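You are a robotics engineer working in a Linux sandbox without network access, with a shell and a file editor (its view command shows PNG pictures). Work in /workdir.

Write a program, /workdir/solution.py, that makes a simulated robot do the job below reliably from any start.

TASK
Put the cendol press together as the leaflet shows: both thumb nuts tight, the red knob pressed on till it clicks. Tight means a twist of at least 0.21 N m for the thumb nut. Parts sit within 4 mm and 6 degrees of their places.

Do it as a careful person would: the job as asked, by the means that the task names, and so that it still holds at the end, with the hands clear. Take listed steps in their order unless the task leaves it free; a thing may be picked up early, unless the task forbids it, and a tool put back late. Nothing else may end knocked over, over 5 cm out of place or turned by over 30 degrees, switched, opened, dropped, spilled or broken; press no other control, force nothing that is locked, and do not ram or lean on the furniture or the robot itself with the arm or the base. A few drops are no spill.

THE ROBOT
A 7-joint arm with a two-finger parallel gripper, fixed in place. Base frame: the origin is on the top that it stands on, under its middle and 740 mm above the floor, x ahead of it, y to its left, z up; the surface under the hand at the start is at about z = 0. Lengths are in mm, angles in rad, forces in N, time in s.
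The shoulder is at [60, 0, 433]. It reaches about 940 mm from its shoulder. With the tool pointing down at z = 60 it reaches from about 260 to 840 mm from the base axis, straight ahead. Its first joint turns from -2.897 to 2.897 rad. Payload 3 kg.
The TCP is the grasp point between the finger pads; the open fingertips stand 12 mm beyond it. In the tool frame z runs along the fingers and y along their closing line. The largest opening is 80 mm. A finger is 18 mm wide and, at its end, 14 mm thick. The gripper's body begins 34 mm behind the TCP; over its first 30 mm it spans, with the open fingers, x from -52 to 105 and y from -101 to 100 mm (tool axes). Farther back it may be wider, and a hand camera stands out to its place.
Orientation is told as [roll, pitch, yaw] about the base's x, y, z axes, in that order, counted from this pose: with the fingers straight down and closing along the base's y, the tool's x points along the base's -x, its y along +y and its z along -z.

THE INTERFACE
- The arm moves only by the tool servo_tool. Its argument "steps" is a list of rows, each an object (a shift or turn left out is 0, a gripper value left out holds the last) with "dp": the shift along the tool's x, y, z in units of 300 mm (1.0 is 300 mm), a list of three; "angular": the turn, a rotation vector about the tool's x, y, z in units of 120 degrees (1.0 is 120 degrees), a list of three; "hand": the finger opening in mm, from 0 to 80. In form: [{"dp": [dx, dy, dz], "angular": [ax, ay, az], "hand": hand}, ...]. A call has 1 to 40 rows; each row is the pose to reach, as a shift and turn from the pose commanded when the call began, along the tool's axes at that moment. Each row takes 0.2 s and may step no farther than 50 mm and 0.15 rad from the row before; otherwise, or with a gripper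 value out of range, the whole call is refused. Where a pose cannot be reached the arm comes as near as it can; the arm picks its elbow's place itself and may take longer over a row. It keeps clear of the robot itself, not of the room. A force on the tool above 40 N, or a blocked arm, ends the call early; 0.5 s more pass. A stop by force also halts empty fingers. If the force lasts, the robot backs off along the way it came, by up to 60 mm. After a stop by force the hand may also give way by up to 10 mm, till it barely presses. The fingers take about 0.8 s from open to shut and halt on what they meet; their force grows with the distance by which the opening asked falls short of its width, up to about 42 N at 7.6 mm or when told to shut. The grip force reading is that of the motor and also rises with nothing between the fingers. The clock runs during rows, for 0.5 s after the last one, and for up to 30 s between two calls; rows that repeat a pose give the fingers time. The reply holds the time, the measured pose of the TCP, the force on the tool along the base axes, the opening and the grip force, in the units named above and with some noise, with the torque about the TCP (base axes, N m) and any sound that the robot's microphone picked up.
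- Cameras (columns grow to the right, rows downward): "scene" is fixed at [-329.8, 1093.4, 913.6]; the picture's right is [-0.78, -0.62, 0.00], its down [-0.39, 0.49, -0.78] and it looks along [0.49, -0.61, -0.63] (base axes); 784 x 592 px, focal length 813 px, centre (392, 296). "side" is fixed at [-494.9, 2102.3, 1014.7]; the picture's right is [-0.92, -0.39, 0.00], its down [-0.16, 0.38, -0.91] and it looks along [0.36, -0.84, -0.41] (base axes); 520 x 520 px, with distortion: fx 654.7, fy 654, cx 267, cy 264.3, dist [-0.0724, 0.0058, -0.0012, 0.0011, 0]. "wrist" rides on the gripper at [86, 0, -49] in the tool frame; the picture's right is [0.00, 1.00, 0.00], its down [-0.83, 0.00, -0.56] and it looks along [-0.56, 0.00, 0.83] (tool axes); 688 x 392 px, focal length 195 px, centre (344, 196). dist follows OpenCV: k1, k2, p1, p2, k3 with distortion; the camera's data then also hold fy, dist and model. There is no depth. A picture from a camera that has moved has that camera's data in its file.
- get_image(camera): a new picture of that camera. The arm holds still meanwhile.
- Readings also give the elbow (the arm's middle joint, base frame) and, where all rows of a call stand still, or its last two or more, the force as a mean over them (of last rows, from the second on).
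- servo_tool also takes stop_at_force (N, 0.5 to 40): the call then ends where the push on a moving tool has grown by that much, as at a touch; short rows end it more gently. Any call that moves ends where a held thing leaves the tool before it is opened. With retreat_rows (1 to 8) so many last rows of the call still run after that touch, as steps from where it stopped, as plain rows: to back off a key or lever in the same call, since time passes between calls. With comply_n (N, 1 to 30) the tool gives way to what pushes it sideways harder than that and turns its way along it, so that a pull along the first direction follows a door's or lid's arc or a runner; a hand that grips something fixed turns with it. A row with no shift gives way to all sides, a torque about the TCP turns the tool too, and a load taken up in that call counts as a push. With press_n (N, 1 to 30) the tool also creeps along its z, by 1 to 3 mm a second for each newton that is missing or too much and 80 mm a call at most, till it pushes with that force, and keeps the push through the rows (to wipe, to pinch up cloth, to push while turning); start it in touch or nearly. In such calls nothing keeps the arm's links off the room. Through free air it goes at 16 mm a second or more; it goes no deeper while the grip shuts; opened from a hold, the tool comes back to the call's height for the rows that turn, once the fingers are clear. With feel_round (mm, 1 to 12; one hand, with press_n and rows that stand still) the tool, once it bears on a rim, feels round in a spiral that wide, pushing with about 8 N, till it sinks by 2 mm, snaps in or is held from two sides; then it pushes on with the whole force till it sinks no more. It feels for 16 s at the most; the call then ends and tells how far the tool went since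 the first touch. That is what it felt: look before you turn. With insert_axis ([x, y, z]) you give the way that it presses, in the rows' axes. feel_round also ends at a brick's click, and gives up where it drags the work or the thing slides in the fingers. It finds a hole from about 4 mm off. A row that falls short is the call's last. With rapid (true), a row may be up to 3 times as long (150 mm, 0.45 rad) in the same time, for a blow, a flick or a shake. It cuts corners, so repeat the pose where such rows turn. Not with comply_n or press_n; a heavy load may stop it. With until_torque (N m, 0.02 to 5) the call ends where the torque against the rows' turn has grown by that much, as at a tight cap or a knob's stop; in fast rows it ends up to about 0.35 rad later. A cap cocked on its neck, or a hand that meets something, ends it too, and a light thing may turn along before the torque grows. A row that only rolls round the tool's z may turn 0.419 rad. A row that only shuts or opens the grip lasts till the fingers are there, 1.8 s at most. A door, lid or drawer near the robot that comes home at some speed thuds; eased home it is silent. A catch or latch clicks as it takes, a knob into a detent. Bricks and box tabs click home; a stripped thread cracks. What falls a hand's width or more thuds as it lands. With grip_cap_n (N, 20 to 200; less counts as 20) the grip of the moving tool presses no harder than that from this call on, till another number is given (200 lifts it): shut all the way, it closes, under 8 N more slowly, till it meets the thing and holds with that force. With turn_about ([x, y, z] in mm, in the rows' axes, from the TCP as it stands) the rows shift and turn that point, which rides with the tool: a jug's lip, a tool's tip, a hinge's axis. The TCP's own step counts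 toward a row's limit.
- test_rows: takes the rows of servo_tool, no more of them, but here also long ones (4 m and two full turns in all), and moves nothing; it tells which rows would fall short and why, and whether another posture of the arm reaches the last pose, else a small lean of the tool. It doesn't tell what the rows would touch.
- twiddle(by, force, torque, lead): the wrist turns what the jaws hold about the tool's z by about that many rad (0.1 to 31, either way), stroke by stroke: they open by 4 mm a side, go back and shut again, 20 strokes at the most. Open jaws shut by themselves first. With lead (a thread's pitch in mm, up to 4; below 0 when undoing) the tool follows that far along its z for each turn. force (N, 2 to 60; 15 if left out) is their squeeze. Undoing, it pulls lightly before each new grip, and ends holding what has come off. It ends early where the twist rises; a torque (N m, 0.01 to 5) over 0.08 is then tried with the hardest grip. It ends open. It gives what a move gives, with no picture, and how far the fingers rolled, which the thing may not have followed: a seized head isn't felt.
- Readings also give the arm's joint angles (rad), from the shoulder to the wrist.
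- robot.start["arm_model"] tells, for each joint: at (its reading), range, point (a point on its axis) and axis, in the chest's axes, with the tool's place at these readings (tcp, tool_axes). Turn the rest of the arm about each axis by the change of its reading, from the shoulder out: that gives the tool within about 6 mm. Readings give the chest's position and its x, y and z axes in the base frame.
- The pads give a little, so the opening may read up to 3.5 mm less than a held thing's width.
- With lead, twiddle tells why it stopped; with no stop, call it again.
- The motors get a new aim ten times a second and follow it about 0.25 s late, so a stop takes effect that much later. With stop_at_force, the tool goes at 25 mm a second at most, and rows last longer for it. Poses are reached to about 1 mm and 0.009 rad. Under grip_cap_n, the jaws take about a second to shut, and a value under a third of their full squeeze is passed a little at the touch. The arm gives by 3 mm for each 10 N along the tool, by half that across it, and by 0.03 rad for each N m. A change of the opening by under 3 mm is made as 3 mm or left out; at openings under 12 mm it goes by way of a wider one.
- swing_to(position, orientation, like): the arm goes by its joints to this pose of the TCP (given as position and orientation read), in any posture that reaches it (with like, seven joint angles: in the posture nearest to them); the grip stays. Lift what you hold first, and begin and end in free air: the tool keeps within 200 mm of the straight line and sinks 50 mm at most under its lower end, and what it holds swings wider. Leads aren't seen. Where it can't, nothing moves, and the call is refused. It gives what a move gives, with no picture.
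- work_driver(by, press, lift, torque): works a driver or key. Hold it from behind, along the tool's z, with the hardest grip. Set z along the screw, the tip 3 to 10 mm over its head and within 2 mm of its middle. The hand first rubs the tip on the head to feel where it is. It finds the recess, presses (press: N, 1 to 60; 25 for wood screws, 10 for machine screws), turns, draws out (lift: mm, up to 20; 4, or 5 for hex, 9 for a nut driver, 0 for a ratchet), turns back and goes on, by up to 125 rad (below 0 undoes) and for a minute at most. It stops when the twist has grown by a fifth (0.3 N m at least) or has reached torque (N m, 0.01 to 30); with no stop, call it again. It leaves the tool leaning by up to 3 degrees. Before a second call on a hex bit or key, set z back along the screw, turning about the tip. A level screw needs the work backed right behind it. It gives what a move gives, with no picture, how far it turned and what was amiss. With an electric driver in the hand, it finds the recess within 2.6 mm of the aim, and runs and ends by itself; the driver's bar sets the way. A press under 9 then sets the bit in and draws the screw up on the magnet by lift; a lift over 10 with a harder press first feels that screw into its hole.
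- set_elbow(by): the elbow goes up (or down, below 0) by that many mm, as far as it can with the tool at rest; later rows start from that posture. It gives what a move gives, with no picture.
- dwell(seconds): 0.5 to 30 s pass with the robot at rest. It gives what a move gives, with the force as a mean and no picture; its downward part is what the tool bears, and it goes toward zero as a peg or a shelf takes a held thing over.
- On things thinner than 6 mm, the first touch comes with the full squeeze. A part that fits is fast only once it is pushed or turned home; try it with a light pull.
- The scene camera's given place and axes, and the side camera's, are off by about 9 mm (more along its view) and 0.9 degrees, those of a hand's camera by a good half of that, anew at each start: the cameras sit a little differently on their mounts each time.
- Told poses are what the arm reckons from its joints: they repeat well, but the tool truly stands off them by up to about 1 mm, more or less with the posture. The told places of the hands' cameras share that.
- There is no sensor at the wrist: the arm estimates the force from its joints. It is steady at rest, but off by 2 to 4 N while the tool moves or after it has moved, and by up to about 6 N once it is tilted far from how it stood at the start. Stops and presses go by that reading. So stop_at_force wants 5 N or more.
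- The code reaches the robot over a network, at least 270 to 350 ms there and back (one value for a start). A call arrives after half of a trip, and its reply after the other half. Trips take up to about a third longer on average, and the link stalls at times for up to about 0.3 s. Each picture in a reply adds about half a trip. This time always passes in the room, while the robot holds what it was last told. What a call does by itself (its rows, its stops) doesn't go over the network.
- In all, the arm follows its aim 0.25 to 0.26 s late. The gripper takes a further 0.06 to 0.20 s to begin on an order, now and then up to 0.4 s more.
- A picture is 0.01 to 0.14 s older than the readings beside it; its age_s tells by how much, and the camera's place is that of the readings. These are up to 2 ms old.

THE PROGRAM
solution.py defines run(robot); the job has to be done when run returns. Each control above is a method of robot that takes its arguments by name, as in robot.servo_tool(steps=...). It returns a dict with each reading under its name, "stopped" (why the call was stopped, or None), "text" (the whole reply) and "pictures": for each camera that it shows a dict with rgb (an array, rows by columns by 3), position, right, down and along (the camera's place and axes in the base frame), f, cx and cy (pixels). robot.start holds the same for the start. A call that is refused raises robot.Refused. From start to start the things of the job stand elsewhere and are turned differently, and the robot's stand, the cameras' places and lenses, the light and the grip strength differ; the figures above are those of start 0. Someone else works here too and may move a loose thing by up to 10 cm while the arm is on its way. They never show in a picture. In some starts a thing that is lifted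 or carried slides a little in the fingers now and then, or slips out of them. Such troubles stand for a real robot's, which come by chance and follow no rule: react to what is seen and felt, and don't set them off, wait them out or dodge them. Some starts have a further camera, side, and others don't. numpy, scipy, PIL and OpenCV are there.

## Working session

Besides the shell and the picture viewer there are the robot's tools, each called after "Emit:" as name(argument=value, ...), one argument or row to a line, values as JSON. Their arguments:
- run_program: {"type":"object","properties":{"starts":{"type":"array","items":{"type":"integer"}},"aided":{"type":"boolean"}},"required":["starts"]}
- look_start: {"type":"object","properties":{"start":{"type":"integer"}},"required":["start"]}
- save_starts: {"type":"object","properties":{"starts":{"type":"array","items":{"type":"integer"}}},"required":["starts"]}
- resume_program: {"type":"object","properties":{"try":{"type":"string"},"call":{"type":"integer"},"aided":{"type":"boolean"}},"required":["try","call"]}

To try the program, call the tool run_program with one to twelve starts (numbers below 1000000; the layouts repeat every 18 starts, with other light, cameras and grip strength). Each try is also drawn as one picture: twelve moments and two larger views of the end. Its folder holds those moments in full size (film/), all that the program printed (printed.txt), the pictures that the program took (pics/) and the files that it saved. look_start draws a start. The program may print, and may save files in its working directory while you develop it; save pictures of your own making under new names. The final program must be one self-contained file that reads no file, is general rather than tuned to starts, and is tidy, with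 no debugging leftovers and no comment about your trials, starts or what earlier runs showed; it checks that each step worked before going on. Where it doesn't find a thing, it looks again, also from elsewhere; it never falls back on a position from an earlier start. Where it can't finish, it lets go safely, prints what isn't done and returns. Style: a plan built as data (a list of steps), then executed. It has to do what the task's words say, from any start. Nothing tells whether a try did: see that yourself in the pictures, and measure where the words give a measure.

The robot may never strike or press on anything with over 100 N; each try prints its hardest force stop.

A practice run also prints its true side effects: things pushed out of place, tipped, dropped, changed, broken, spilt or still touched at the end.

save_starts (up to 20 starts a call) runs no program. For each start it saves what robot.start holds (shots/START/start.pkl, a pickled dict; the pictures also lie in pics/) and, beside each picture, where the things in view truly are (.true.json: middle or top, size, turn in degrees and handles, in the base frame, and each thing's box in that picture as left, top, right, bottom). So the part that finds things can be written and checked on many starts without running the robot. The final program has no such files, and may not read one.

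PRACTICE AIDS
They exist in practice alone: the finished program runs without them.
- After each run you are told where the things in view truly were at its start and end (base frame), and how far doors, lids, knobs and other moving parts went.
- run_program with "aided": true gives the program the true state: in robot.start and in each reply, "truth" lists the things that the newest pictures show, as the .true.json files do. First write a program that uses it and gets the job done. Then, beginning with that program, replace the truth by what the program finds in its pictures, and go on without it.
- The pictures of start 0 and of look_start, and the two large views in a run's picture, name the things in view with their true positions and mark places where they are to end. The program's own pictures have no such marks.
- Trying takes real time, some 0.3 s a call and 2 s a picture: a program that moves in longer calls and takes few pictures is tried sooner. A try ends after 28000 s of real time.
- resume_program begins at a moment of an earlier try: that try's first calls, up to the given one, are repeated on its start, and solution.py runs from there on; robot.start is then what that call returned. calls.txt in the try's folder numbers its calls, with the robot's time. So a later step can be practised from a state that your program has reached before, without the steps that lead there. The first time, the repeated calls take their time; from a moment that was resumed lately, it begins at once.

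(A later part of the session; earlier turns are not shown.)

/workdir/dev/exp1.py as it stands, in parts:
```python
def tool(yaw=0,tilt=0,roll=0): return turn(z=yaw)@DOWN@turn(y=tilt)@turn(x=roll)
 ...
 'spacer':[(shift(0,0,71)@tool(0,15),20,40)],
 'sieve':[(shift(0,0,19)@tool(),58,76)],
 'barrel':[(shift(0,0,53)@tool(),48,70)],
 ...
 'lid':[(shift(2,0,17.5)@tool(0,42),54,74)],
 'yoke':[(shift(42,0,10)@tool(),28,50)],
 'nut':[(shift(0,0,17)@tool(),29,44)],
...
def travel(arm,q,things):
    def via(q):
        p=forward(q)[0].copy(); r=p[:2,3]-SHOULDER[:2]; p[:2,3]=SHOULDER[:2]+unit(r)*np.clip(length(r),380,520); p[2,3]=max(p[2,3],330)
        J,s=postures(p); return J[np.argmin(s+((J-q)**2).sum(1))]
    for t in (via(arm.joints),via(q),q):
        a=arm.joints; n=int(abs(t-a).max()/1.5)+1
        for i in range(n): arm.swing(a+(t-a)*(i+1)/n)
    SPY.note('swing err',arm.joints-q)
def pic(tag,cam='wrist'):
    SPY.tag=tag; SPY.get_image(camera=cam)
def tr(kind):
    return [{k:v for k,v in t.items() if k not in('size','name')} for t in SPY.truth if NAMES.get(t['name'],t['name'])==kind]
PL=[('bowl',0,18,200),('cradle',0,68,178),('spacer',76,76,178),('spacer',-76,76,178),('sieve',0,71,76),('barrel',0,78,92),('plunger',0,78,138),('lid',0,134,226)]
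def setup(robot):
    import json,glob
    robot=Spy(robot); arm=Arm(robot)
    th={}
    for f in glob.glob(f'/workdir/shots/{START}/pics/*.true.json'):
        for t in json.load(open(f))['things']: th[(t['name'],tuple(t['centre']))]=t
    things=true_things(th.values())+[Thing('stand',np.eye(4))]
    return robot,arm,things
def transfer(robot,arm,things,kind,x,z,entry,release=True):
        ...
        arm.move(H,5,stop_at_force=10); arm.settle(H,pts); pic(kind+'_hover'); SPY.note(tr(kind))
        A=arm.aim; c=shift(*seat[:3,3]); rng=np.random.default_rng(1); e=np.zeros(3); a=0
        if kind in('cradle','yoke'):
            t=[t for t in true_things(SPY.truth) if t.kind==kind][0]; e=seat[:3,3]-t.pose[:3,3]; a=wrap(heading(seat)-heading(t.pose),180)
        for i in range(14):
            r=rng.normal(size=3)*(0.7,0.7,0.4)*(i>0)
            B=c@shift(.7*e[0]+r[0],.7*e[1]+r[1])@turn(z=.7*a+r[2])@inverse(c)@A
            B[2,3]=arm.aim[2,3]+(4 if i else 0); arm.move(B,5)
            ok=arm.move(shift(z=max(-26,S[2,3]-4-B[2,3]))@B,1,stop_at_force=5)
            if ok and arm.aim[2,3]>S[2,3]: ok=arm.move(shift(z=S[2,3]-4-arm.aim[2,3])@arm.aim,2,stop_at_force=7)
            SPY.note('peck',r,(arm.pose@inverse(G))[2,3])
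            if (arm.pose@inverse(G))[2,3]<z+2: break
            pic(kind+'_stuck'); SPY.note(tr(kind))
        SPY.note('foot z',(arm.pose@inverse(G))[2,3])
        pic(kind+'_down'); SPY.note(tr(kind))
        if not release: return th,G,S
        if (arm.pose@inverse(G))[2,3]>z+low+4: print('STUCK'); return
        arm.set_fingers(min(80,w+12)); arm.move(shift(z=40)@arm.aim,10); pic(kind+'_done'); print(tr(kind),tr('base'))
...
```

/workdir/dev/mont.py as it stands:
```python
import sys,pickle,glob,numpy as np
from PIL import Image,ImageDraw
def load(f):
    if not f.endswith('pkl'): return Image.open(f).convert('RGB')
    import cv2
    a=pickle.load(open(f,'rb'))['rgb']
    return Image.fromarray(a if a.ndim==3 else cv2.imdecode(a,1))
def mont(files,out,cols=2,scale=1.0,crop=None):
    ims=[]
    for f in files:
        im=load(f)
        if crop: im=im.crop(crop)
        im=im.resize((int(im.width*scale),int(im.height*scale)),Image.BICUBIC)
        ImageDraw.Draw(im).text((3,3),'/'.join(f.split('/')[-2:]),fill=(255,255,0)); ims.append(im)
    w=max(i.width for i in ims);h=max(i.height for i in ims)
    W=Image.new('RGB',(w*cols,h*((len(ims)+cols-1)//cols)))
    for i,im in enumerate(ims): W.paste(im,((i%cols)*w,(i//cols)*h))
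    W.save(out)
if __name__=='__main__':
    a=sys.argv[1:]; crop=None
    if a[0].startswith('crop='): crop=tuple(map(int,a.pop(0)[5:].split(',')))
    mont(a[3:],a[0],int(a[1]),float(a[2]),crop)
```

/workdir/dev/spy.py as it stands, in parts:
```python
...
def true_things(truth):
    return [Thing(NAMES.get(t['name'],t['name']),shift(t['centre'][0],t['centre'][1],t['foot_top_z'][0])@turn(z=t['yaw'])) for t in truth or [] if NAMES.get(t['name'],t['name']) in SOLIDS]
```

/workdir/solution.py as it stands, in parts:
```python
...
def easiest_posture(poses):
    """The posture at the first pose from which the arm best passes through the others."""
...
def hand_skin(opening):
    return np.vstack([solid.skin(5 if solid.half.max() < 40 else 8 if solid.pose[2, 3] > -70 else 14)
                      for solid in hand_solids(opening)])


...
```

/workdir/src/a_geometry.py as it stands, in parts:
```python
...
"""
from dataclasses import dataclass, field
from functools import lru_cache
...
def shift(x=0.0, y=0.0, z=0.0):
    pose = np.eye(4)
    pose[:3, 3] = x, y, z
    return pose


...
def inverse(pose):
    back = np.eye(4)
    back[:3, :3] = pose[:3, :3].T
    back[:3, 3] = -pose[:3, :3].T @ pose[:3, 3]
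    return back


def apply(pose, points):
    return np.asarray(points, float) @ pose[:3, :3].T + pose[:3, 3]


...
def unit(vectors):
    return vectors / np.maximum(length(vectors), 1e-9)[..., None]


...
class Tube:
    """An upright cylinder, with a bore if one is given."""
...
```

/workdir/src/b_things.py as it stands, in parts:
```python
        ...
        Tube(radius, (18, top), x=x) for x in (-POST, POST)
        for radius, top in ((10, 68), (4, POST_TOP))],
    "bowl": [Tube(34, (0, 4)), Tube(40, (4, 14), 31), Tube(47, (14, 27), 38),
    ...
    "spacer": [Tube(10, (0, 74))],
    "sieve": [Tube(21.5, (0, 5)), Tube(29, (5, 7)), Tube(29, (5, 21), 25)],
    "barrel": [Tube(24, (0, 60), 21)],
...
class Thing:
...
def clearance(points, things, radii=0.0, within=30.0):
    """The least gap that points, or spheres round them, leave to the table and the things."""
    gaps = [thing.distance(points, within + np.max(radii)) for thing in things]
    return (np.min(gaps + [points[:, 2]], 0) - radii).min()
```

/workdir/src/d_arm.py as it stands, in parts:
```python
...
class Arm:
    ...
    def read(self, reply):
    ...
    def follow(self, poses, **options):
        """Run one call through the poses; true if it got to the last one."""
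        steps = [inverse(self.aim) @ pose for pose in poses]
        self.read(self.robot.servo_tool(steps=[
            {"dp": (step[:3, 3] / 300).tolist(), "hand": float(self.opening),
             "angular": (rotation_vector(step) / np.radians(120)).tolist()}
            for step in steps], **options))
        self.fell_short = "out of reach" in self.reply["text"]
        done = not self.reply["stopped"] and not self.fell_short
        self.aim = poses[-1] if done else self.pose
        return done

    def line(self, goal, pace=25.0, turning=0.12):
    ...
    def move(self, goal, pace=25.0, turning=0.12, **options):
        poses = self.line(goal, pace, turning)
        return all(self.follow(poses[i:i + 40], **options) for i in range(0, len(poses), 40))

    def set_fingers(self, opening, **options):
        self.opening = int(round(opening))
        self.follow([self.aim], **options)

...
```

```bash
cd /workdir && grep -E "peck|pick" runs/009_start16/log.txt | cut -c1-70 | awk '{printf "%s | ", $0} /pick/{print ""}' | sed 's/## peck//g' | cut -c1-900; sed -n '/spacer pick/,/peck/p' runs/009_start16/log.txt | head -42| cut -c1-220
```

```text
>> bowl pick (array([ 1.06,  0.62,  0.07,  2.1 , -0.58,  0.51,  0.59]) | 
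 [0. 0. 0.] 18.154829544045285 | >> cradle pick (array([-0.27,  0.41,  0.07,  2.77, -2.55,  0.05,  0.06 | 
 [0. 0. 0.] 175.8000314999764 |  [-0.91  0.63  0.18] 176.90010149963805 |  [-0.38  0.41  0.15] 176.90002799996267 |  [0.21 0.02 0.22] 177.3000314999764 |  [-0.52 -0.11 -0.19] 176.8000314999764 |  [ 0.42  0.03 -0.12] 175.90010149963805 |  [-0.55 -0.18  0.  ] 177.2000454999087 |  [-0.19  0.91  0.4 ] 176.1003429943977 |  [-1.9  -1.32 -0.07] 177.2003429943977 |  [-0.3   0.15  0.09] 174.7000874998177 |  [ 1.48 -0.78 -0.15] 176.70010149963804 |  [1.43 0.45 0.27] 177.50037099436037 |  [-0.36 -1.15  0.07] 162.8002589969737 |  [ 0.08 -0.86 -0.27] 70.20014349904305 | >> spacer pick (array([ 0.28,  0.16, -0.  ,  2.81, -0.04,  0.44, -0.03 | 
 [0. 0. 0.] 78.1004960322543 |  [-0.91  0.63  0.18] 79.90132665597119 |  [-0.38  0.41  0.15] 82.90066149895448 |  [0.21 0.02 0.22] 85.2013413382817 |  [-0.52 -0.11 -0.19] 83.9014535093867 |  [ 0.42  0.03 -0.12] 86.90134133828174 |  [-0.55 -0.18  0.  ] 90.10087895223249 |  [-0.19  0.91  0.4 ] 93.30089315210306 |  [-1.9  -1.32 -0.07] 95.0013413382817 |  [-0.3   0.15  0.09] 98.00046983640897 |  [ 1.48 -0.78 -0.15] 78.10046983640896 |  [1.43 0.45 0.27] 78.10092416083255 |  [-0.36 -1.15  0.07] 78.10213706372686 |  [ 0.08 -0.86 -0.27] 78.100413182321 | >> spacer pick (array([-0.24,  0.15,  0.03,  2.82, -0.04,  0.43, -0.01 | 
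 [0. 0. 0.] 78.10024749316624 |  [-0.91  0.63  0.18] 80.60013390934165 |  [-0.38  0.41  0.15] 83.30030432488678 |  [0.21 0.02 0.22] 78.00030432488677 |  [-0.52 -0.11 -0.19] 78.10030432488676 |  [ 0.42  0.03 -0.12] 77.80164121811971 | >> sieve pick (array([ 1.34,  0.8 , -0.  ,  1.82,  0.01,  0.52, -0.94] | 
 [0. 0. 0.] 71.50032299837234 | >> barrel pick (array([ 1.09,  0.86,  0.01,  1.59, -0.02,  0.69,  0.59 | 
 [0. 0. 0.] 82.10010599996465 |  [-0.91  0.63  0.18] 81.70010599996465 |  [-0.38  0.41  0.15] 82.00023849982114 |  [0.21 0.02 0.22] 81.80023849982115 |  [-0.52 -0.11 -0.19] 81.90076849725946 |  [ 0.42  0.03 -0.12] 82.00052999855134 |  [-0.55 -0.18  0.  ] 82.10034449930879 |  [-0.19  0.91  0.4 ] 81.70076849725945 |  [-1.9  -1.32 -0.07] 82.00013249990944 |  [-0.3   0.15  0.09] 81.70010599996465 |  [ 1.48 -0.78 -0.15] 81.70010599996465 |  [1.43 0.45 0.27] 81.7015369886757 |  [-0.36 -1.15  0.07] 81.70010599996465 |  [ 0.08 -0.86 -0.27] 81.50010599996466 | >> plunger pick (array([ 1.22,  0.82, -0.  ,  1.38, -0.  ,  1.29, -0.0 | 
 [0. 0. 0.] 121.20000027752161 |  [-0.91  0.63  0.18] 111.70023941974485 |  [-0.38  0.41  0.15] 98.90023941974486 |  [0.21 0.02 0.22] 82.40023941974486 |  [-0.52 -0.11 -0.19] 82.20319526618499 |  [ 0.42  0.03 -0.12] 82.30023941974487 |  [-0.55 -0.18  0.  ] 82.50023941974486 |  [-0.19  0.91  0.4 ] 82.40023941974486 |  [-1.9  -1.32 -0.07] 82.30319526618499 |  [-0.3   0.15  0.09] 82.30099056083976 |  [ 1.48 -0.78 -0.15] 82.20049935822895 |  [1.43 0.45 0.27] 82.40022633655245 |  [-0.36 -1.15  0.07] 82.20276949026479 |  [ 0.08 -0.86 -0.27] 82.40090451274075 | 
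>> spacer pick (array([ 0.28,  0.16, -0.  ,  2.81, -0.04,  0.44, -0.03]), np.float64(0.42229885949589313), 110) place (array([ 1.08, -0.19, -0.04,  2.75, -0.01,  0.84,  0.02]), np.float64(2.4787089421019073), 250)
103 t168.8 servo1  p[303.7,273.2,197.2] o[0.002,0.004,-2.639] F[0.8,0.0,-0.2] M[0.0,-0.01,-0.04] w39.7/0.0 q[0.83,0.02,0.01,2.83,-0.01,0.29,-2.79]  {'mean force': [0.76,-0.06,-0.14]}
104 t170.5 swing  p[313.1,283.8,330.2] o[0.002,0.005,-2.639] F[1.3,0.4,-1.9] M[-0.09,0.12,0.05] w39.7/0.0 q[0.83,-0.36,0.02,2.74,0.0,0.76,-2.8]  
105 t173.4 swing  p[381.6,204.1,329.4] o[0.127,0.019,2.004] F[0.2,0.5,-1.9] M[-0.14,0.19,0.13] w39.7/0.1 q[0.61,-0.28,-0.04,2.64,-0.02,0.91,-1.42]  
106 t176.3 swing  p[426.0,103.6,330.0] o[0.002,0.262,0.345] F[0.8,-0.5,-0.6] M[0.13,0.16,0.15] w39.7/0.1 q[0.35,-0.21,-0.07,2.55,-0.03,1.07,-0.04]  
107 t177.9 swing  p[360.6,85.1,205.1] o[0.002,0.262,0.349] F[2.1,-0.7,-0.6] M[0.24,0.25,0.17] w39.7/0.0 q[0.35,-0.07,-0.07,2.83,-0.04,0.64,-0.04]  
## swing err [-0.06  0.    0.06 -0.    0.01  0.   -0.01]
108 t179.4 servo3  p[360.3,85.0,135.0] o[0.002,0.263,0.347] F[-1.3,0.5,-0.7] M[-0.01,-0.11,0.2] w39.7/0.2 q[0.41,0.2,-0.12,2.8,0.03,0.41,-0.08]  
109 picture spacer_pre
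110 t181.8 servo5  p[359.9,84.8,95.5] o[0.002,0.264,0.349] F[0.8,-1.2,-0.7] M[0.1,0.09,0.12] w39.7/0.1 q[0.38,0.36,-0.08,2.76,0.06,0.29,-0.1]  
111 t183.8 servo6 {'stop_at_force': 8} p[360.0,84.8,75.0] o[0.0,0.264,0.347] F[0.4,-1.0,0.9] M[0.19,0.06,0.14] w39.7/0.1 q[0.37,0.44,-0.06,2.73,0.07,0.24,-0.11]  
112 picture spacer_at
113 t185.8 servo1  p[360.1,85.0,75.2] o[0.002,0.264,0.349] F[0.3,-0.9,0.9] M[0.19,0.05,0.15] w18.3/24.5 q[0.37,0.44,-0.06,2.73,0.07,0.24,-0.11]  {'mean force': [0.34,-0.92,0.91]}
114 picture spacer_shut
## [{'centre': [360.0, 85.0, 41.0], 'yaw': -90.0, 'tilt': 0, 'foot_top_z': [4.0, 78.0]}, {'centre': [360.0, -65.0, 41.0], 'yaw': -90.0, 'tilt': 0, 'foot_top_z': [4.0, 78.0]}]
115 t188.0 servo4  p[359.8,84.9,105.3] o[0.0,0.263,0.347] F[0.1,-0.4,0.7] M[0.14,0.05,0.0] w18.3/25.0 q[0.39,0.32,-0.09,2.77,0.05,0.32,-0.1]  
116 t190.0 servo6  p[359.5,84.6,205.2] o[0.002,0.263,0.347] F[1.7,-1.2,-0.2] M[0.16,0.13,-0.04] w18.3/25.1 q[0.4,-0.07,-0.13,2.83,-0.04,0.64,-0.03]  
117 picture spacer_up
## [{'centre': [360.0, 85.0, 171.0], 'yaw': -90.0, 'tilt': 0, 'foot_top_z': [134.0, 208.0]}, {'centre': [360.0, -65.0, 41.0], 'yaw': -90.0, 'tilt': 0, 'foot_top_z': [4.0, 78.0]}]
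118 t192.2 swing  p[426.1,102.6,330.6] o[0.002,0.263,0.349] F[-0.5,0.0,-0.8] M[0.05,0.11,0.11] w18.3/25.2 q[0.39,-0.21,-0.11,2.54,-0.04,1.07,-0.04]  
119 t194.4 swing  p[251.3,328.5,329.7] o[0.0,0.265,1.028] F[0.3,0.5,-0.5] M[0.12,0.06,0.14] w18.3/24.4 q[1.04,-0.21,0.01,2.54,0.0,1.07,0.01]  
120 t195.8 swing  p[228.7,288.3,261.0] o[-0.002,0.263,1.028] F[0.2,-0.5,0.3] M[0.12,0.01,0.18] w18.3/25.0 q[1.02,-0.18,0.02,2.74,0.01,0.85,0.01]  
## swing err [-0.06  0.    0.06 -0.    0.01  0.   -0.01]
121 picture spacer_over
## [{'centre': [229.0, 288.0, 227.0], 'yaw': -51.0, 'tilt': 0, 'foot_top_z': [190.0, 264.0]}, {'centre': [360.0, -65.0, 41.0], 'yaw': -90.0, 'tilt': 0, 'foot_top_z': [4.0, 78.0]}] seat [228.4 288.5  76. ]
122 t197.6 servo2 {'stop_at_force': 10} p[228.4,288.0,252.4] o[-0.002,0.265,1.028] F[0.1,-1.0,0.5] M[0.16,0.08,0.27] w18.3/24.4 q[1.02,-0.16,0.02,2.75,0.01,0.82,0.01]  
123 t198.6 servo1  p[228.6,288.3,252.9] o[-0.002,0.265,1.028] F[0.3,-0.8,0.2] M[0.15,0.1,0.25] w18.3/24.7 q[1.02,-0.16,0.02,2.75,0.01,0.82,0.01]  
124 t199.7 servo1  p[227.8,289.2,253.1] o[-0.002,0.265,1.028] F[0.0,-1.2,0.2] M[0.22,0.02,0.22] w18.3/24.9 q[1.03,-0.16,0.02,2.75,0.01,0.82,0.01]  
125 t200.7 servo1  p[227.8,289.1,253.1] o[-0.002,0.265,1.028] F[0.0,-1.3,0.1] M[0.24,0.03,0.23] w18.3/24.9 q[1.03,-0.16,0.02,2.75,0.01,0.82,0.01]  
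126 t201.8 servo1  p[229.4,289.1,252.8] o[-0.002,0.265,1.028] F[-0.8,-1.1,0.5] M[0.17,-0.06,0.25] w18.3/25.2 q[1.02,-0.16,0.02,2.74,0.01,0.82,0.01]  
127 t202.8 servo1  p[228.6,288.3,253.8] o[-0.002,0.265,1.028] F[-0.8,-1.2,0.3] M[0.24,0.02,0.19] w18.3/24.9 q[1.02,-0.17,0.02,2.75,0.01,0.82,0.01]  
128 t203.8 servo1  p[228.2,288.9,253.0] o[-0.002,0.265,1.028] F[-0.2,-1.4,-0.3] M[0.24,0.03,0.17] w18.3/25.2 q[1.02,-0.16,0.02,2.75,0.01,0.82,0.01]  
129 picture spacer_hover
## [{'centre': [228.0, 289.0, 219.0], 'yaw': -51.0, 'tilt': 0, 'foot_top_z': [182.0, 256.0]}, {'centre': [360.0, -65.0, 41.0], 'yaw': -90.0, 'tilt': 0, 'foot_top_z': [4.0, 78.0]}]
130 t205.4 servo1  p[228.3,288.8,253.0] o[-0.002,0.265,1.028] F[-0.4,-1.4,-0.3] M[0.24,0.03,0.17] w18.3/25.2 q[1.02,-0.16,0.02,2.75,0.01,0.82,0.01]  {'mean force': [-0.39,-1.38,-0.28]}
131 t211.7 servo27 {'stop_at_force': 5} p[228.0,288.7,227.0] o[-0.002,0.265,1.028] F[-0.8,-0.7,0.8] M[0.25,0.05,0.25] w18.3/24.9 q[1.02,-0.08,0.02,2.75,0.01,0.74,0.01]  
132 t220.7 servo40 {'stop_at_force': 7} p[228.7,288.9,149.1] o[-0.002,0.265,1.028] F[0.9,-1.3,1.1] M[0.25,0.17,0.17] w18.3/25.1 q[1.01,0.18,0.03,2.74,-0.01,0.48,0.02] stopped in row 40: the force on the tool changed by a
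## peck [0. 0. 0.] 78.1004960322543
>> spacer pick (array([-0.24,  0.15,  0.03,  2.82, -0.04,  0.43, -0.01]), np.float64(0.42562100144055626), 80) place (array([ 1.21,  0.02, -0.52,  2.5 , -0.04,  0.88, -0.13]), np.float64(2.455042146184006), 240)
179 t279.6 servo1  p[228.4,288.1,261.2] o[-0.002,0.26,1.032] F[-1.4,-0.9,-0.5] M[0.09,-0.02,0.11] w40.3/0.0 q[0.97,-0.19,0.08,2.75,0.02,0.84,-0.0]  {'mean force': [-1.38,-0.83,-0.68]}
180 t280.9 swing  p[251.4,328.5,330.8] o[-0.002,0.26,1.032] F[1.9,-0.6,-1.0] M[0.13,0.15,-0.05] w40.3/0.0 q[0.96,-0.22,0.08,2.55,0.02,1.07,-0.0]  
181 t283.9 swing  p[431.3,-81.2,329.8] o[0.0,0.26,-0.175] F[1.2,-0.4,-0.7] M[0.16,0.29,0.13] w40.3/0.1 q[-0.2,-0.21,-0.01,2.55,-0.01,1.06,-0.03]  
```

View /workdir/runs/009_start16/film.png

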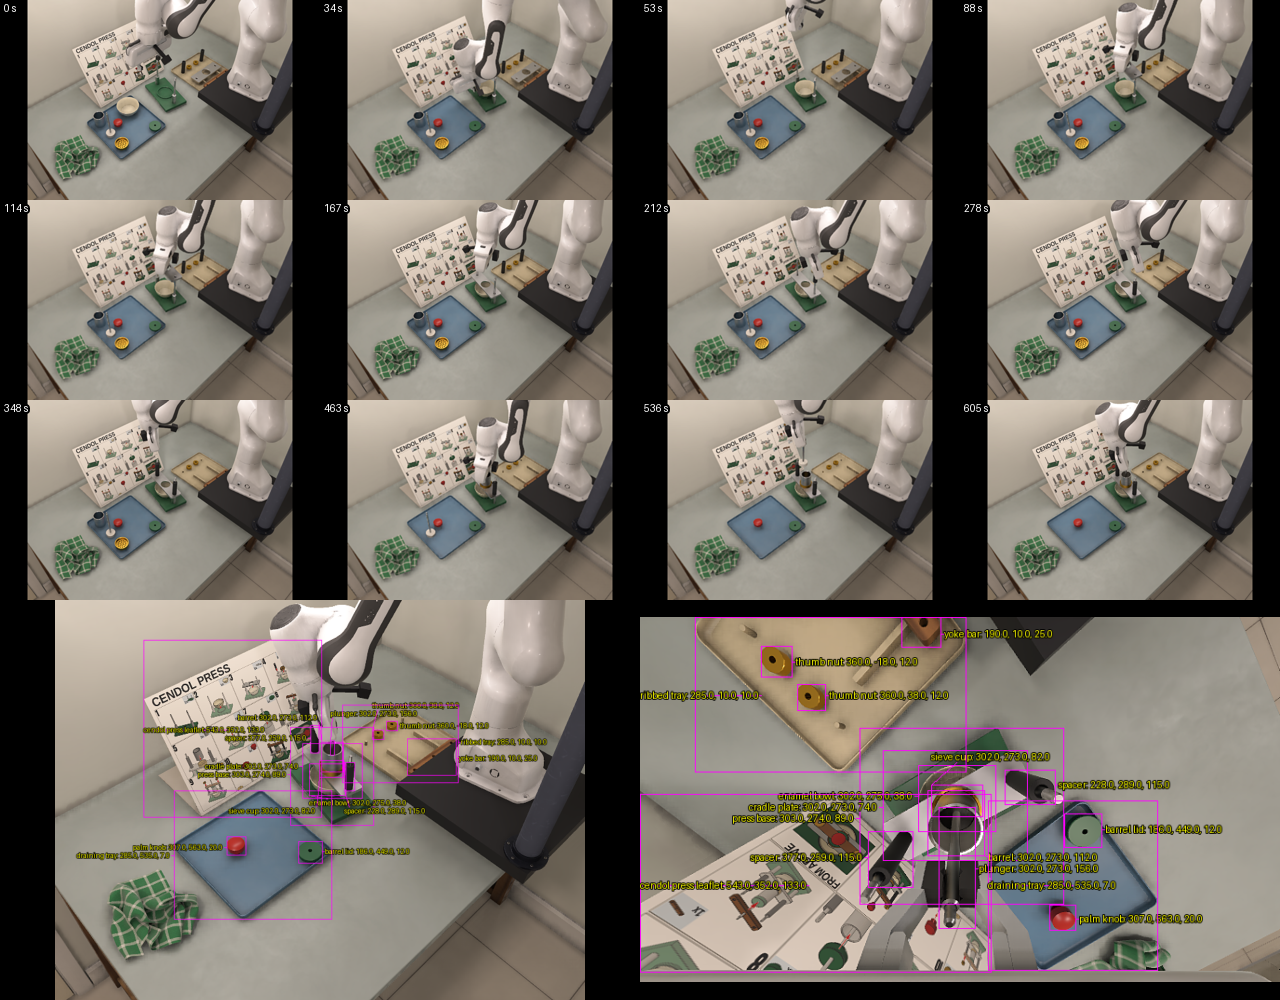

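```bash
cd /workdir && sed -n '/cradle_over/,/cradle_done/p' runs/009_start16/log.txt | grep -v picture | sed 's/q\[.*\] //; s/{.stop_at_force.: .}//; s/force was asked.*//' | cut -c1-150; python3 dev/mont.py crop=460,150,540,210 v/a.png 5 3.5 runs/009_start16/*cradle_{hover,stuck,down}.pkl
```

```text
## [{'centre': [303.0, 274.0, 194.0], 'yaw': -12.0, 'tilt': 0, 'foot_top_z': [190.0, 198.0]}] seat [303. 274.  68.]
52 t90.1 servo2 {'stop_at_force': 10} p[303.1,273.8,188.5] o[0.0,-0.003,-2.637] F[0.2,-0.3,-1.5] M[0.07,0.12,0.25] w16.4/0.1  
## [{'centre': [303.0, 274.0, 186.0], 'yaw': -12.0, 'tilt': 0, 'foot_top_z': [181.0, 190.0]}]
54 t91.7 servo1  p[302.9,273.7,188.0] o[0.0,-0.004,-2.621] F[2.2,-0.3,-2.0] M[0.07,0.3,0.3] w16.4/0.0  
55 t94.3 servo27  p[302.7,273.8,182.8] o[0.003,0.0,-2.629] F[1.8,-1.5,-2.9] M[0.09,0.22,0.13] w16.4/0.2 stopped in row 9: the force on the tool change
## peck [0. 0. 0.] 175.8000314999764
## [{'centre': [303.0, 274.0, 180.0], 'yaw': -11.0, 'tilt': 0, 'foot_top_z': [176.0, 185.0]}]
57 t95.9 servo1  p[302.3,275.1,186.9] o[-0.005,-0.004,-2.618] F[1.8,-0.4,-4.0] M[0.09,0.12,0.07] w16.4/0.1  
58 t98.0 servo27  p[302.8,275.0,183.9] o[0.002,0.005,-2.618] F[1.5,-1.7,-1.1] M[0.15,0.04,0.2] w16.4/0.1 stopped in row 6: the force on the tool chang
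## peck [-0.91  0.63  0.18] 176.90010149963805
## [{'centre': [303.0, 276.0, 181.0], 'yaw': -11.0, 'tilt': 1, 'foot_top_z': [176.0, 186.0]}]
60 t99.6 servo1  p[302.3,274.7,187.3] o[-0.005,-0.005,-2.618] F[0.3,-1.0,-2.4] M[0.1,0.1,0.18] w16.4/0.1  
61 t102.0 servo27  p[302.5,274.1,183.9] o[0.002,-0.002,-2.618] F[1.8,-0.7,-1.6] M[0.07,0.24,0.32] w16.4/0.1 stopped in row 7: the force on the tool ch
## peck [-0.38  0.41  0.15] 176.90002799996267
## [{'centre': [303.0, 275.0, 181.0], 'yaw': -11.0, 'tilt': 0, 'foot_top_z': [177.0, 186.0]}]
63 t103.5 servo1  p[302.5,274.1,187.6] o[-0.007,-0.005,-2.618] F[1.6,-0.2,-3.4] M[0.1,0.23,0.09] w16.4/0.0  
64 t105.8 servo27  p[303.7,274.5,184.3] o[-0.003,0.0,-2.62] F[0.3,-0.6,1.5] M[0.08,-0.12,0.18] w16.4/0.0 stopped in row 7: the force on the tool chang
## peck [0.21 0.02 0.22] 177.3000314999764
## [{'centre': [303.0, 274.0, 181.0], 'yaw': -11.0, 'tilt': 1, 'foot_top_z': [176.0, 186.0]}]
66 t107.4 servo1  p[301.3,273.6,187.0] o[-0.003,0.0,-2.62] F[0.8,-0.2,-3.6] M[0.05,0.17,0.04] w16.4/0.0  
67 t109.6 servo26  p[302.1,273.8,183.8] o[0.0,0.003,-2.62] F[0.3,-0.6,0.0] M[0.01,-0.06,0.17] w16.4/0.1 stopped in row 7: the force on the tool change
## peck [-0.52 -0.11 -0.19] 176.8000314999764
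## [{'centre': [302.0, 274.0, 181.0], 'yaw': -11.0, 'tilt': 1, 'foot_top_z': [176.0, 186.0]}]
69 t111.2 servo1  p[303.4,273.7,187.1] o[-0.007,-0.009,-2.63] F[-0.5,0.3,-2.7] M[-0.08,-0.12,0.11] w16.4/0.0  
70 t113.5 servo26  p[303.5,273.4,182.9] o[-0.002,-0.005,-2.632] F[1.7,-1.1,-1.5] M[0.11,0.15,0.15] w16.4/0.0 stopped in row 7: the force on the tool c
## peck [ 0.42  0.03 -0.12] 175.90010149963805
## [{'centre': [304.0, 274.0, 180.0], 'yaw': -11.0, 'tilt': 0, 'foot_top_z': [176.0, 185.0]}]
72 t115.1 servo1  p[302.1,274.5,187.1] o[-0.003,-0.006,-2.621] F[1.0,-1.7,-0.9] M[0.26,0.09,0.08] w16.4/0.1  
73 t116.9 servo27  p[302.4,274.5,184.2] o[-0.002,-0.003,-2.623] F[0.5,-1.2,-0.1] M[0.12,0.06,0.13] w16.4/0.1 stopped in row 5: the force on the tool c
## peck [-0.55 -0.18  0.  ] 177.2000454999087
## [{'centre': [303.0, 275.0, 181.0], 'yaw': -11.0, 'tilt': 0, 'foot_top_z': [177.0, 186.0]}]
75 t118.5 servo1  p[302.0,274.2,187.3] o[-0.002,-0.003,-2.613] F[-1.4,-1.4,-1.8] M[0.1,0.03,-0.02] w16.4/0.0  
76 t121.2 servo27  p[303.0,274.8,183.1] o[0.007,0.007,-2.615] F[-0.1,-0.9,0.1] M[-0.11,-0.06,0.21] w16.4/0.1 stopped in row 9: the force on the tool c
## peck [-0.19  0.91  0.4 ] 176.1003429943977
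## [{'centre': [303.0, 275.0, 180.0], 'yaw': -10.0, 'tilt': 1, 'foot_top_z': [174.0, 186.0]}]
78 t122.7 servo1  p[300.1,272.7,186.2] o[-0.007,-0.007,-2.623] F[-0.3,-0.7,-2.6] M[0.07,0.0,0.13] w16.4/0.2  
79 t124.5 servo26  p[300.3,272.6,184.2] o[-0.007,-0.007,-2.623] F[-0.6,-1.9,0.8] M[0.07,-0.02,0.16] w16.4/0.1 stopped in row 4: the force on the tool 
## peck [-1.9  -1.32 -0.07] 177.2003429943977
## [{'centre': [300.0, 273.0, 182.0], 'yaw': -11.0, 'tilt': 0, 'foot_top_z': [178.0, 186.0]}]
81 t126.1 servo1  p[302.1,273.8,188.0] o[0.0,0.003,-2.623] F[0.5,-0.4,-1.3] M[-0.07,0.1,0.05] w16.4/0.1  
82 t128.7 servo27  p[302.7,273.5,181.7] o[0.0,0.005,-2.625] F[0.3,-2.9,-1.8] M[0.18,0.07,0.2] w16.4/0.2 stopped in row 9: the force on the tool change
## peck [-0.3   0.15  0.09] 174.7000874998177
## [{'centre': [303.0, 274.0, 179.0], 'yaw': -11.0, 'tilt': 1, 'foot_top_z': [174.0, 184.0]}]
84 t130.3 servo1  p[304.5,273.6,185.7] o[0.002,-0.005,-2.627] F[0.4,-2.0,-3.2] M[0.15,0.09,-0.02] w16.4/0.0  
85 t132.3 servo27  p[304.0,274.1,183.7] o[0.002,-0.005,-2.627] F[0.0,-1.5,-1.4] M[0.13,0.04,0.11] w16.4/0.1 stopped in row 6: the force on the tool ch
## peck [ 1.48 -0.78 -0.15] 176.70010149963804
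## [{'centre': [304.0, 274.0, 181.0], 'yaw': -11.0, 'tilt': 0, 'foot_top_z': [176.0, 186.0]}]
87 t133.9 servo1  p[305.6,273.9,187.4] o[0.0,0.005,-2.618] F[1.2,-1.5,-3.3] M[0.02,0.28,0.1] w16.4/0.1  
88 t136.1 servo27  p[305.3,274.0,184.5] o[-0.009,-0.005,-2.616] F[0.9,-0.1,-2.0] M[-0.06,0.26,0.18] w16.4/0.1 stopped in row 6: the force on the tool 
## peck [1.43 0.45 0.27] 177.50037099436037
## [{'centre': [305.0, 274.0, 182.0], 'yaw': -10.0, 'tilt': 0, 'foot_top_z': [177.0, 186.0]}]
90 t137.6 servo1  p[302.4,273.4,188.7] o[0.007,0.011,-2.616] F[1.5,0.7,-3.3] M[-0.08,0.22,0.08] w16.4/0.1  
91 t142.7 servo27  p[302.6,273.0,169.8] o[0.005,0.007,-2.62] F[0.6,-0.9,-0.7] M[0.16,0.11,0.33] w16.4/0.0 stopped in row 21: the force on the tool cha
## peck [-0.36 -1.15  0.07] 162.8002589969737
## [{'centre': [303.0, 274.0, 167.0], 'yaw': -11.0, 'tilt': 1, 'foot_top_z': [161.0, 173.0]}]
93 t144.3 servo1  p[302.9,273.4,172.9] o[0.005,-0.002,-2.63] F[-0.8,-0.7,-2.9] M[0.08,-0.05,0.23] w16.4/0.1  
94 t150.5 servo27  p[302.8,273.3,147.1] o[0.007,-0.002,-2.63] F[-0.2,1.2,-3.2] M[-0.2,0.07,0.18] w16.4/0.1  
95 t158.8 servo39  p[302.3,273.2,77.2] o[0.004,-0.005,-2.63] F[1.4,1.1,-2.4] M[-0.04,0.1,0.13] w16.4/0.1 stopped in row 37: the force on the tool chan
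## peck [ 0.08 -0.86 -0.27] 70.20014349904305
## [{'centre': [302.0, 274.0, 75.0], 'yaw': -11.0, 'tilt': 0, 'foot_top_z': [70.0, 79.0]}]
## foot z 70.20014349904305
## [{'centre': [302.0, 274.0, 75.0], 'yaw': -11.0, 'tilt': 0, 'foot_top_z': [70.0, 79.0]}]
98 t162.0 servo1  p[303.0,272.5,77.4] o[0.002,0.004,-2.63] F[1.5,1.0,-0.1] M[-0.11,0.19,0.11] w3.7/0.0  {'mean force': [1.25,0.77,-0.23]}
99 t163.9 servo5  p[303.0,273.1,117.5] o[0.002,0.005,-2.63] F[0.5,-2.1,-1.6] M[0.15,0.09,-0.02] w3.7/0.2  
```

View /workdir/v/a.png

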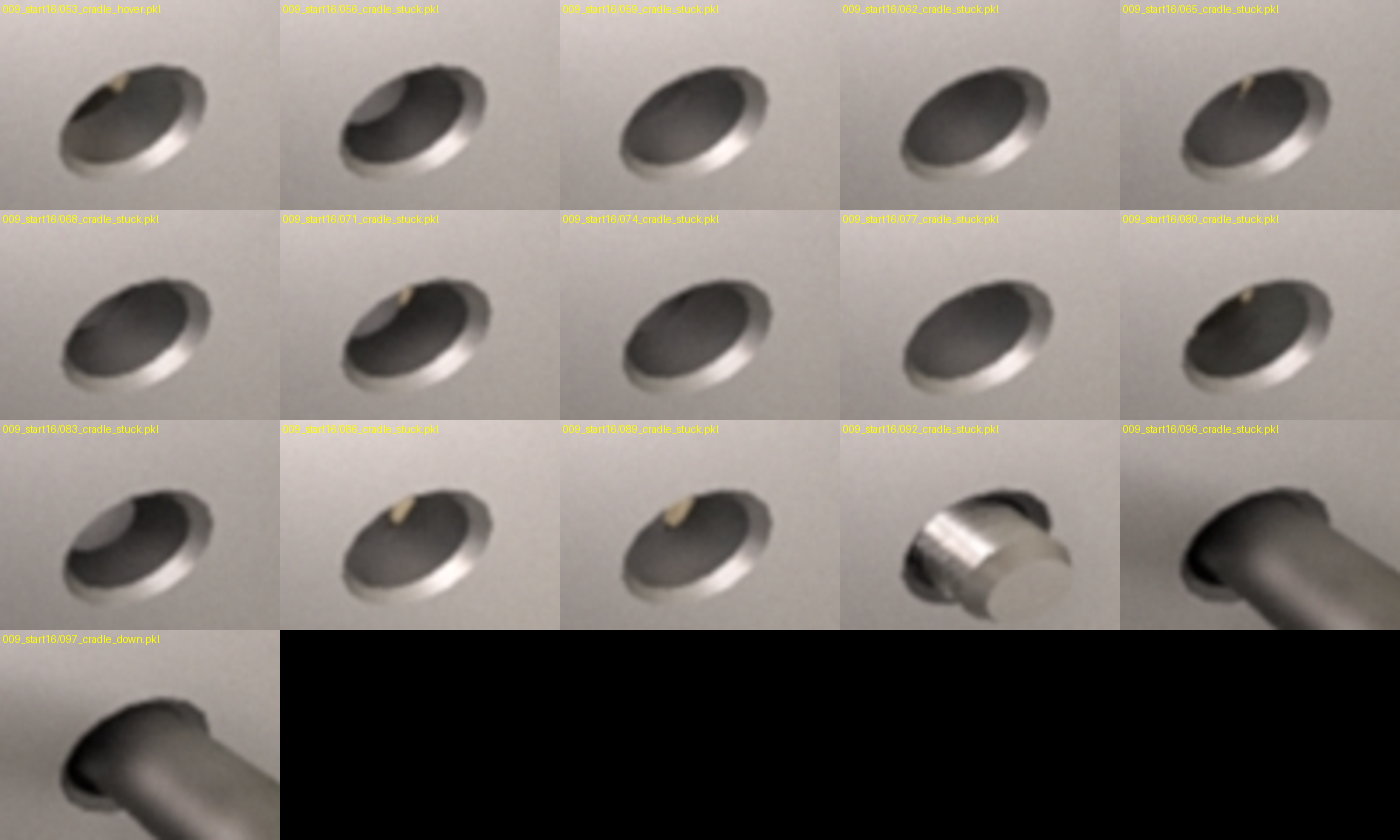

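```bash
cd /workdir && grep -h "stopped in" runs/00[3-8]*/log.txt runs/00[2-5]*/printed.txt | sed 's/.*stopped in row [0-9]*//' | sort | uniq -c | cut -c1-400; head -5 runs/009_start16/calls.txt | cut -c1-300; ls runs/009_start16 | tail -8; grep -n "plunger_over" runs/009_start16/log.txt; sed -n '/plunger_over/,$p' runs/009_start16/log.txt | grep -v picture | sed 's/q\[.*\] //; s/{.stop_at_force.: .}//; s/force was asked.*//' | cut -c1-150 | head -30
```

```text
      1 ': 'the force on the tool passed its limit at 42 N (the readings are from after the stop); the commanded pose is now the measured one'}
      6 : the force on the tool changed by as much as was asked; the commanded pose now lies on the row's line,as far along as the tool got 
1 0.2 s get_image
2 2.5 s servo_tool
3 3.6 s swing_to
4 5.7 s swing_to
5 7.4 s swing_to
398_plunger_down.pkl
calls.txt
film
film.png
log.txt
pics
printed.txt
solution.py
515:353 picture plunger_over
## [{'centre': [302.0, 274.0, 224.0], 'yaw': -111.0, 'tilt': 0, 'foot_top_z': [150.0, 298.0]}] seat [303. 274.  78.]
354 t539.1 servo2 {'stop_at_force': 10} p[302.9,274.0,269.9] o[0.0,0.351,0.857] F[-0.4,-0.2,-2.5] M[0.02,0.04,0.28] w8.1/24.7  
## [{'centre': [303.0, 274.0, 216.0], 'yaw': -111.0, 'tilt': 0, 'foot_top_z': [142.0, 290.0]}]
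356 t540.7 servo1  p[303.0,274.1,270.0] o[0.0,0.349,0.857] F[-0.5,-0.2,-2.4] M[0.03,0.0,0.28] w8.1/25.0  {'mean force': [-0.47,-0.27,-2.43]}
357 t546.0 servo26  p[302.0,273.7,249.2] o[0.0,0.349,0.859] F[1.1,-1.5,-2.7] M[0.22,0.12,0.16] w8.1/24.6 stopped in row 23: the force on the tool chan
## peck [0. 0. 0.] 121.20000027752161
## [{'centre': [302.0, 274.0, 195.0], 'yaw': -111.0, 'tilt': 0, 'foot_top_z': [121.0, 269.0]}]
359 t547.6 servo1  p[303.3,274.8,253.1] o[0.0,0.349,0.857] F[0.7,-0.9,-3.5] M[0.01,0.05,-0.07] w8.1/24.8  
360 t551.7 servo26  p[302.6,274.5,239.7] o[0.0,0.351,0.857] F[0.0,-0.3,-1.8] M[0.19,0.09,0.19] w8.1/25.5 stopped in row 16: the force on the tool chan
## peck [-0.91  0.63  0.18] 111.70023941974485
## [{'centre': [302.0, 274.0, 186.0], 'yaw': -111.0, 'tilt': 0, 'foot_top_z': [112.0, 260.0]}]
362 t553.3 servo1  p[302.6,274.5,243.5] o[0.0,0.351,0.859] F[0.4,-0.4,-4.3] M[0.19,0.08,0.03] w8.1/24.8  
363 t558.1 servo27  p[302.8,274.9,226.9] o[0.0,0.351,0.859] F[-0.4,-0.6,-2.4] M[0.11,0.05,0.24] w8.1/24.5 stopped in row 20: the force on the tool cha
## peck [-0.38  0.41  0.15] 98.90023941974486
## [{'centre': [302.0, 275.0, 173.0], 'yaw': -111.0, 'tilt': 0, 'foot_top_z': [99.0, 247.0]}]
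365 t559.7 servo1  p[303.6,274.1,230.8] o[0.0,0.349,0.857] F[-1.1,-1.0,-3.2] M[0.13,0.05,0.04] w8.1/24.9  
366 t565.4 servo27  p[303.4,273.7,210.4] o[0.0,0.351,0.857] F[0.2,-0.3,1.8] M[0.09,0.11,0.22] w8.1/24.8 stopped in row 24: the force on the tool chang
## peck [0.21 0.02 0.22] 82.40023941974486
## [{'centre': [303.0, 274.0, 156.0], 'yaw': -111.0, 'tilt': 0, 'foot_top_z': [82.0, 231.0]}]
368 t566.9 servo1  p[302.4,274.3,213.9] o[-0.002,0.342,0.848] F[-0.5,-1.0,-0.5] M[0.26,0.02,0.09] w8.1/25.0  
369 t569.4 servo13  p[302.4,273.9,210.2] o[0.0,0.342,0.848] F[-0.8,-0.7,1.7] M[0.19,0.11,0.26] w8.1/25.3 stopped in row 8: the force on the tool chang
## peck [-0.52 -0.11 -0.19] 82.20319526618499
## [{'centre': [302.0, 274.0, 156.0], 'yaw': -111.0, 'tilt': 0, 'foot_top_z': [82.0, 230.0]}]
371 t571.0 servo1  p[303.8,274.0,213.4] o[0.0,0.351,0.857] F[-1.1,-0.8,-2.2] M[0.14,-0.02,0.1] w8.1/24.4  
372 t573.3 servo13  p[303.8,274.1,210.3] o[0.0,0.351,0.857] F[0.4,-2.1,2.0] M[0.2,0.14,0.13] w8.1/24.6 stopped in row 7: the force on the tool changed
## peck [ 0.42  0.03 -0.12] 82.30023941974487
## [{'centre': [303.0, 274.0, 156.0], 'yaw': -111.0, 'tilt': 1, 'foot_top_z': [82.0, 231.0]}]
374 t574.9 servo1  p[302.4,273.8,213.5] o[-0.002,0.349,0.857] F[1.4,-0.8,-2.2] M[0.2,0.09,0.02] w8.1/25.3  
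375 t577.2 servo13  p[302.3,274.0,210.5] o[0.0,0.351,0.857] F[-0.7,-1.6,1.9] M[0.27,-0.01,0.14] w8.1/25.0 stopped in row 7: the force on the tool chan
## peck [-0.55 -0.18  0.  ] 82.50023941974486
```

```bash
cd /workdir && python3 - <<'EOF'
s=open('src/d_arm.py').read()
s=s.replace("""        self.aim = poses[-1] if done else self.pose
        return done
""","""        if done:
            self.aim = poses[-1]
        elif "on the row's line" in (self.reply["stopped"] or ""):
            row = min(int(re.search(r"row (\\d+)", self.reply["stopped"])[1]), len(poses))
            before, after = ([self.aim] + list(poses))[row - 1:row + 1]
            way = unit(after[:3, 3] - before[:3, 3])
            self.aim = shift(*(way * (way @ (self.pose - after)[:3, 3]))) @ after
        else:
            self.aim = self.pose
        return done
""")
open('src/d_arm.py','w').write(s)
s=open('src/a_geometry.py').read()
s=s.replace("from dataclasses","import re\nfrom dataclasses")
open('src/a_geometry.py','w').write(s)
s=open('src/b_things.py').read()
s=s.replace("((10, 68)","((10, 70)").replace("[Tube(21.5, (0, 5)), Tube(29, (5, 7)), Tube(29, (5, 21), 25)]","[Tube(21.5, (0, 7)), Tube(29, (7, 11)), Tube(29, (7, 21), 25)]")
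open('src/b_things.py','w').write(s)
s=open('dev/exp1.py').read()
s=s.replace("PL=[('bowl',0,18,200),('cradle',0,68,178),('spacer',76,76,178),('spacer',-76,76,178),('sieve',0,71,76),('barrel',0,78,92),('plunger',0,78,138),('lid',0,134,226)]",
"PL=[('bowl',0,18,200),('cradle',0,70,178),('spacer',76,78,178),('spacer',-76,78,178),('sieve',0,71,78),('barrel',0,82,92),('plunger',0,82,142),('lid',0,137,230)]")
s=s.replace("@B,1,stop_at_force=5)","@B,1,stop_at_force=13)").replace("@arm.aim,2,stop_at_force=7)","@arm.aim,2,stop_at_force=13)").replace("shift(42,0,10)@tool()","shift(37,0,9)@tool()")
s+='''
def pull(robot,arm,things):
    y=[t for t in things if t.kind=='yoke'][0]; tray=[t for t in things if t.kind=='ribbed tray'][0]
    P=tray.pose@shift(0,-95-14-12,39)@tool(90,48)
    print('hook clearance',clearance(apply(P,hand_skin(60)),things))
    arm.set_fingers(60)
    A=tray.pose@shift(0,40,60)@inverse(tray.pose)@P
    q,s=easiest_posture([shift(z=80)@A,A,P]); travel(arm,q,things)
    arm.move(A); pic('yoke_pre'); arm.move(shift(z=14)@P,8,stop_at_force=10); pic('yoke_above'); arm.move(P,3,stop_at_force=8); pic('yoke_hook')
    arm.move(tray.pose@shift(0,92,0)@inverse(tray.pose)@P,4,stop_at_force=12); pic('yoke_pulled'); print(tr('yoke'),tr('ribbed tray'))
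    arm.move(shift(z=100)@arm.aim,15); pic('yoke_left')
    y.pose=[t for t in true_things(SPY.truth) if t.kind=='yoke'][0].pose
'''
s=s.replace("""    return robot,arm,things""","""    if not any(t.kind=='ribbed tray' for t in things): things.append(Thing('ribbed tray',[t for t in things if t.kind=='cradle'][0].pose@shift(0,22,-19)))
    return robot,arm,things""")
open('dev/exp1.py','w').write(s)
EOF
cat src/[a-d]_*.py dev/spy.py dev/exp1.py - > solution.py <<'EOF'
START=16
def run(robot):
    robot,arm,things=setup(robot)
    for p in PL:
        if not transfer(robot,arm,things,*p): return
    pull(robot,arm,things)
    transfer(robot,arm,things,'yoke',0,152,230)
EOF
```

```text
(no output)
```

Emit:
run_program(
  starts=[16],
  aided=true,
)

```text
start 16: the program crashed; ended at 251 s after 144 calls; force stops 0; side effects: press sieve is still touched; picture: runs/010_start16/film.png
truly, at the start (base frame, mm): press base middle [303.0, 274.0, 89.0], turned 169.0 degrees; enamel bowl middle [345.0, 475.0, 24.0], turned -90.0 degrees; spacer middle [360.0, 85.0, 41.0], turned -90.0 degrees; spacer middle [360.0, -65.0, 41.0], turned -90.0 degrees; cradle plate middle [263.0, 10.0, 23.0], turned -90.0 degrees; yoke bar middle [190.0, 10.0, 25.0], turned -90.0 degrees; sieve cup middle [210.0, 617.0, 15.0], turned -90.0 degrees; barrel middle [370.0, 617.0, 34.0], turned -90.0 degrees; plunger middle [290.0, 617.0, 78.0], turned -90.0 degrees; barrel lid middle [186.0, 449.0, 12.0], turned -69.0 degrees; thumb nut middle [360.0, 38.0, 12.0], turned -90.0 degrees; thumb nut middle [360.0, -18.0, 12.0], turned -90.0 degrees; palm knob middle [307.0, 563.0, 20.0], turned -92.0 degrees; draining tray middle [285.0, 535.0, 7.0], turned -90.0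 degrees; cendol press leaflet middle [543.0, 352.0, 133.0], turned -90.0 degrees
truly, at the end (base frame, mm): press base middle [303.0, 274.0, 89.0], turned 169.0 degrees; enamel bowl middle [302.0, 274.0, 38.0], turned -173.0 degrees; spacer middle [228.0, 289.0, 115.0], turned -52.0 degrees; spacer middle [377.0, 258.0, 115.0], turned -29.0 degrees; cradle plate middle [303.0, 274.0, 74.0], turned -11.0 degrees; yoke bar middle [190.0, 10.0, 25.0], turned -90.0 degrees; sieve cup middle [210.0, 616.0, 144.0], turned -90.0 degrees; barrel middle [370.0, 617.0, 34.0], turned -90.0 degrees; plunger middle [290.0, 617.0, 78.0], turned -90.0 degrees; barrel lid middle [186.0, 449.0, 12.0], turned -69.0 degrees; thumb nut middle [360.0, 38.0, 12.0], turned -90.0 degrees; thumb nut middle [360.0, -18.0, 12.0], turned -90.0 degrees; palm knob middle [307.0, 563.0, 20.0], turned -92.0 degrees; draining tray middle [285.0, 535.0, 7.0], turned -90.0 degrees; green napkin middle [288.0, 790.0, 15.0], its own corners [[259.0, 769.0, 1.0], [234.0, 800.0, 30.0], [226.0, 851.0, 3.0], [384.0, 716.0, 1.0]], 29% lying open; platter middle [305.0, 670.0, -224.0], turned -90.0 degrees
 (array([-0.27,  0.41,  0.07,  2.77, -2.55,  0.05,  0.06]), np.float64(4.9413809210450665), 180) place (array([ 1.02,  0.02, -0.17,  2.83,  0.01,  0.29, -2.81]), np.float64(1.040695101455283), 0)
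[{'centre': [303.0, 274.0, 74.0], 'yaw': -11.0, 'tilt': 0, 'foot_top_z': [70.0, 78.0]}] [{'centre': [303.0, 274.0, 89.0], 'yaw': 169.0, 'tilt': 0, 'foot_top_z': [0.0, 178.0]}]
spacer pick (array([ 0.28,  0.16, -0.  ,  2.81, -0.04,  0.44, -0.03]), np.float64(0.42229885949589313), 110) place (array([ 1.08, -0.19, -0.04,  2.75, -0.01,  0.84,  0.02]), np.float64(1.6931700441156012), 250)
[{'centre': [228.0, 289.0, 115.0], 'yaw': -52.0, 'tilt': 0, 'foot_top_z': [78.0, 152.0]}, {'centre': [360.0, -65.0, 41.0], 'yaw': -90.0, 'tilt': 0, 'foot_top_z': [4.0, 78.0]}] [{'centre': [303.0, 274.0, 89.0], 'yaw': 169.0, 'tilt': 0, 'foot_top_z': [0.0, 178.0]}]
spacer pick (array([-0.24,  0.15,  0.03,  2.82, -0.04,  0.43, -0.01]), np.float64(0.42562100144055626), 80) place (array([ 1.21,  0.02, -0.52,  2.5 , -0.04,  0.88, -0.13]), np.float64(1.672869801230083), 240)
[{'centre': [228.0, 289.0, 115.0], 'yaw': -52.0, 'tilt': 0, 'foot_top_z': [78.0, 152.0]}, {'centre': [377.0, 258.0, 115.0], 'yaw': -29.0, 'tilt': 0, 'foot_top_z': [78.0, 152.0]}] [{'centre': [303.0, 274.0, 89.0], 'yaw': 169.0, 'tilt': 0, 'foot_top_z': [0.0, 178.0]}]
sieve pick (array([ 1.34,  0.8 , -0.  ,  1.82,  0.01,  0.52, -0.94]), np.float64(3.543911014115822), 220) place (None, inf, 0)
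Traceback (most recent call last):
  File "solution.py", line 529, in run
    if not transfer(robot,arm,things,*p): return
           ~~~~~~~~^^^^^^^^^^^^^^^^^^^^^
  File "solution.py", line 489, in transfer
    travel(arm,b2[0],oth); pic(kind+'_over'); SPY.note(tr(kind),'seat',seat[:3,3])
    ~~~~~~^^^^^^^^^^^^^^^
  File "solution.py", line 448, in travel
    for t in (via(arm.joints),via(q),q):
                              ~~~^^^
  File "solution.py", line 446, in via
    p=forward(q)[0].copy(); r=p[:2,3]-SHOULDER[:2]; p[:2,3]=SHOULDER[:2]+unit(r)*np.clip(length(r),380,520); p[2,3]=max(p[2,3],330)
      ~~~~~~~^^^
  File "solution.py", line 230, in forward
    upper = about("z", joints[0]) @ about("y", joints[1]) @ about("z", joints[2])
                       ~~~~~~^^^
TypeError: 'NoneType' object is not subscriptable
```

```bash
cd /workdir && sed -i "s/shift(0,0,19)@tool(),58,76/shift(0,0,21.5)@tool(),58,76/" dev/exp1.py solution.py; grep -E "peck" runs/010_start16/log.txt
```

```text
## peck [0. 0. 0.] 18.20392857427003
## peck [0. 0. 0.] 70.30010149963803
## peck [0. 0. 0.] 78.10030432488676
## peck [0. 0. 0.] 78.40000142870656
```

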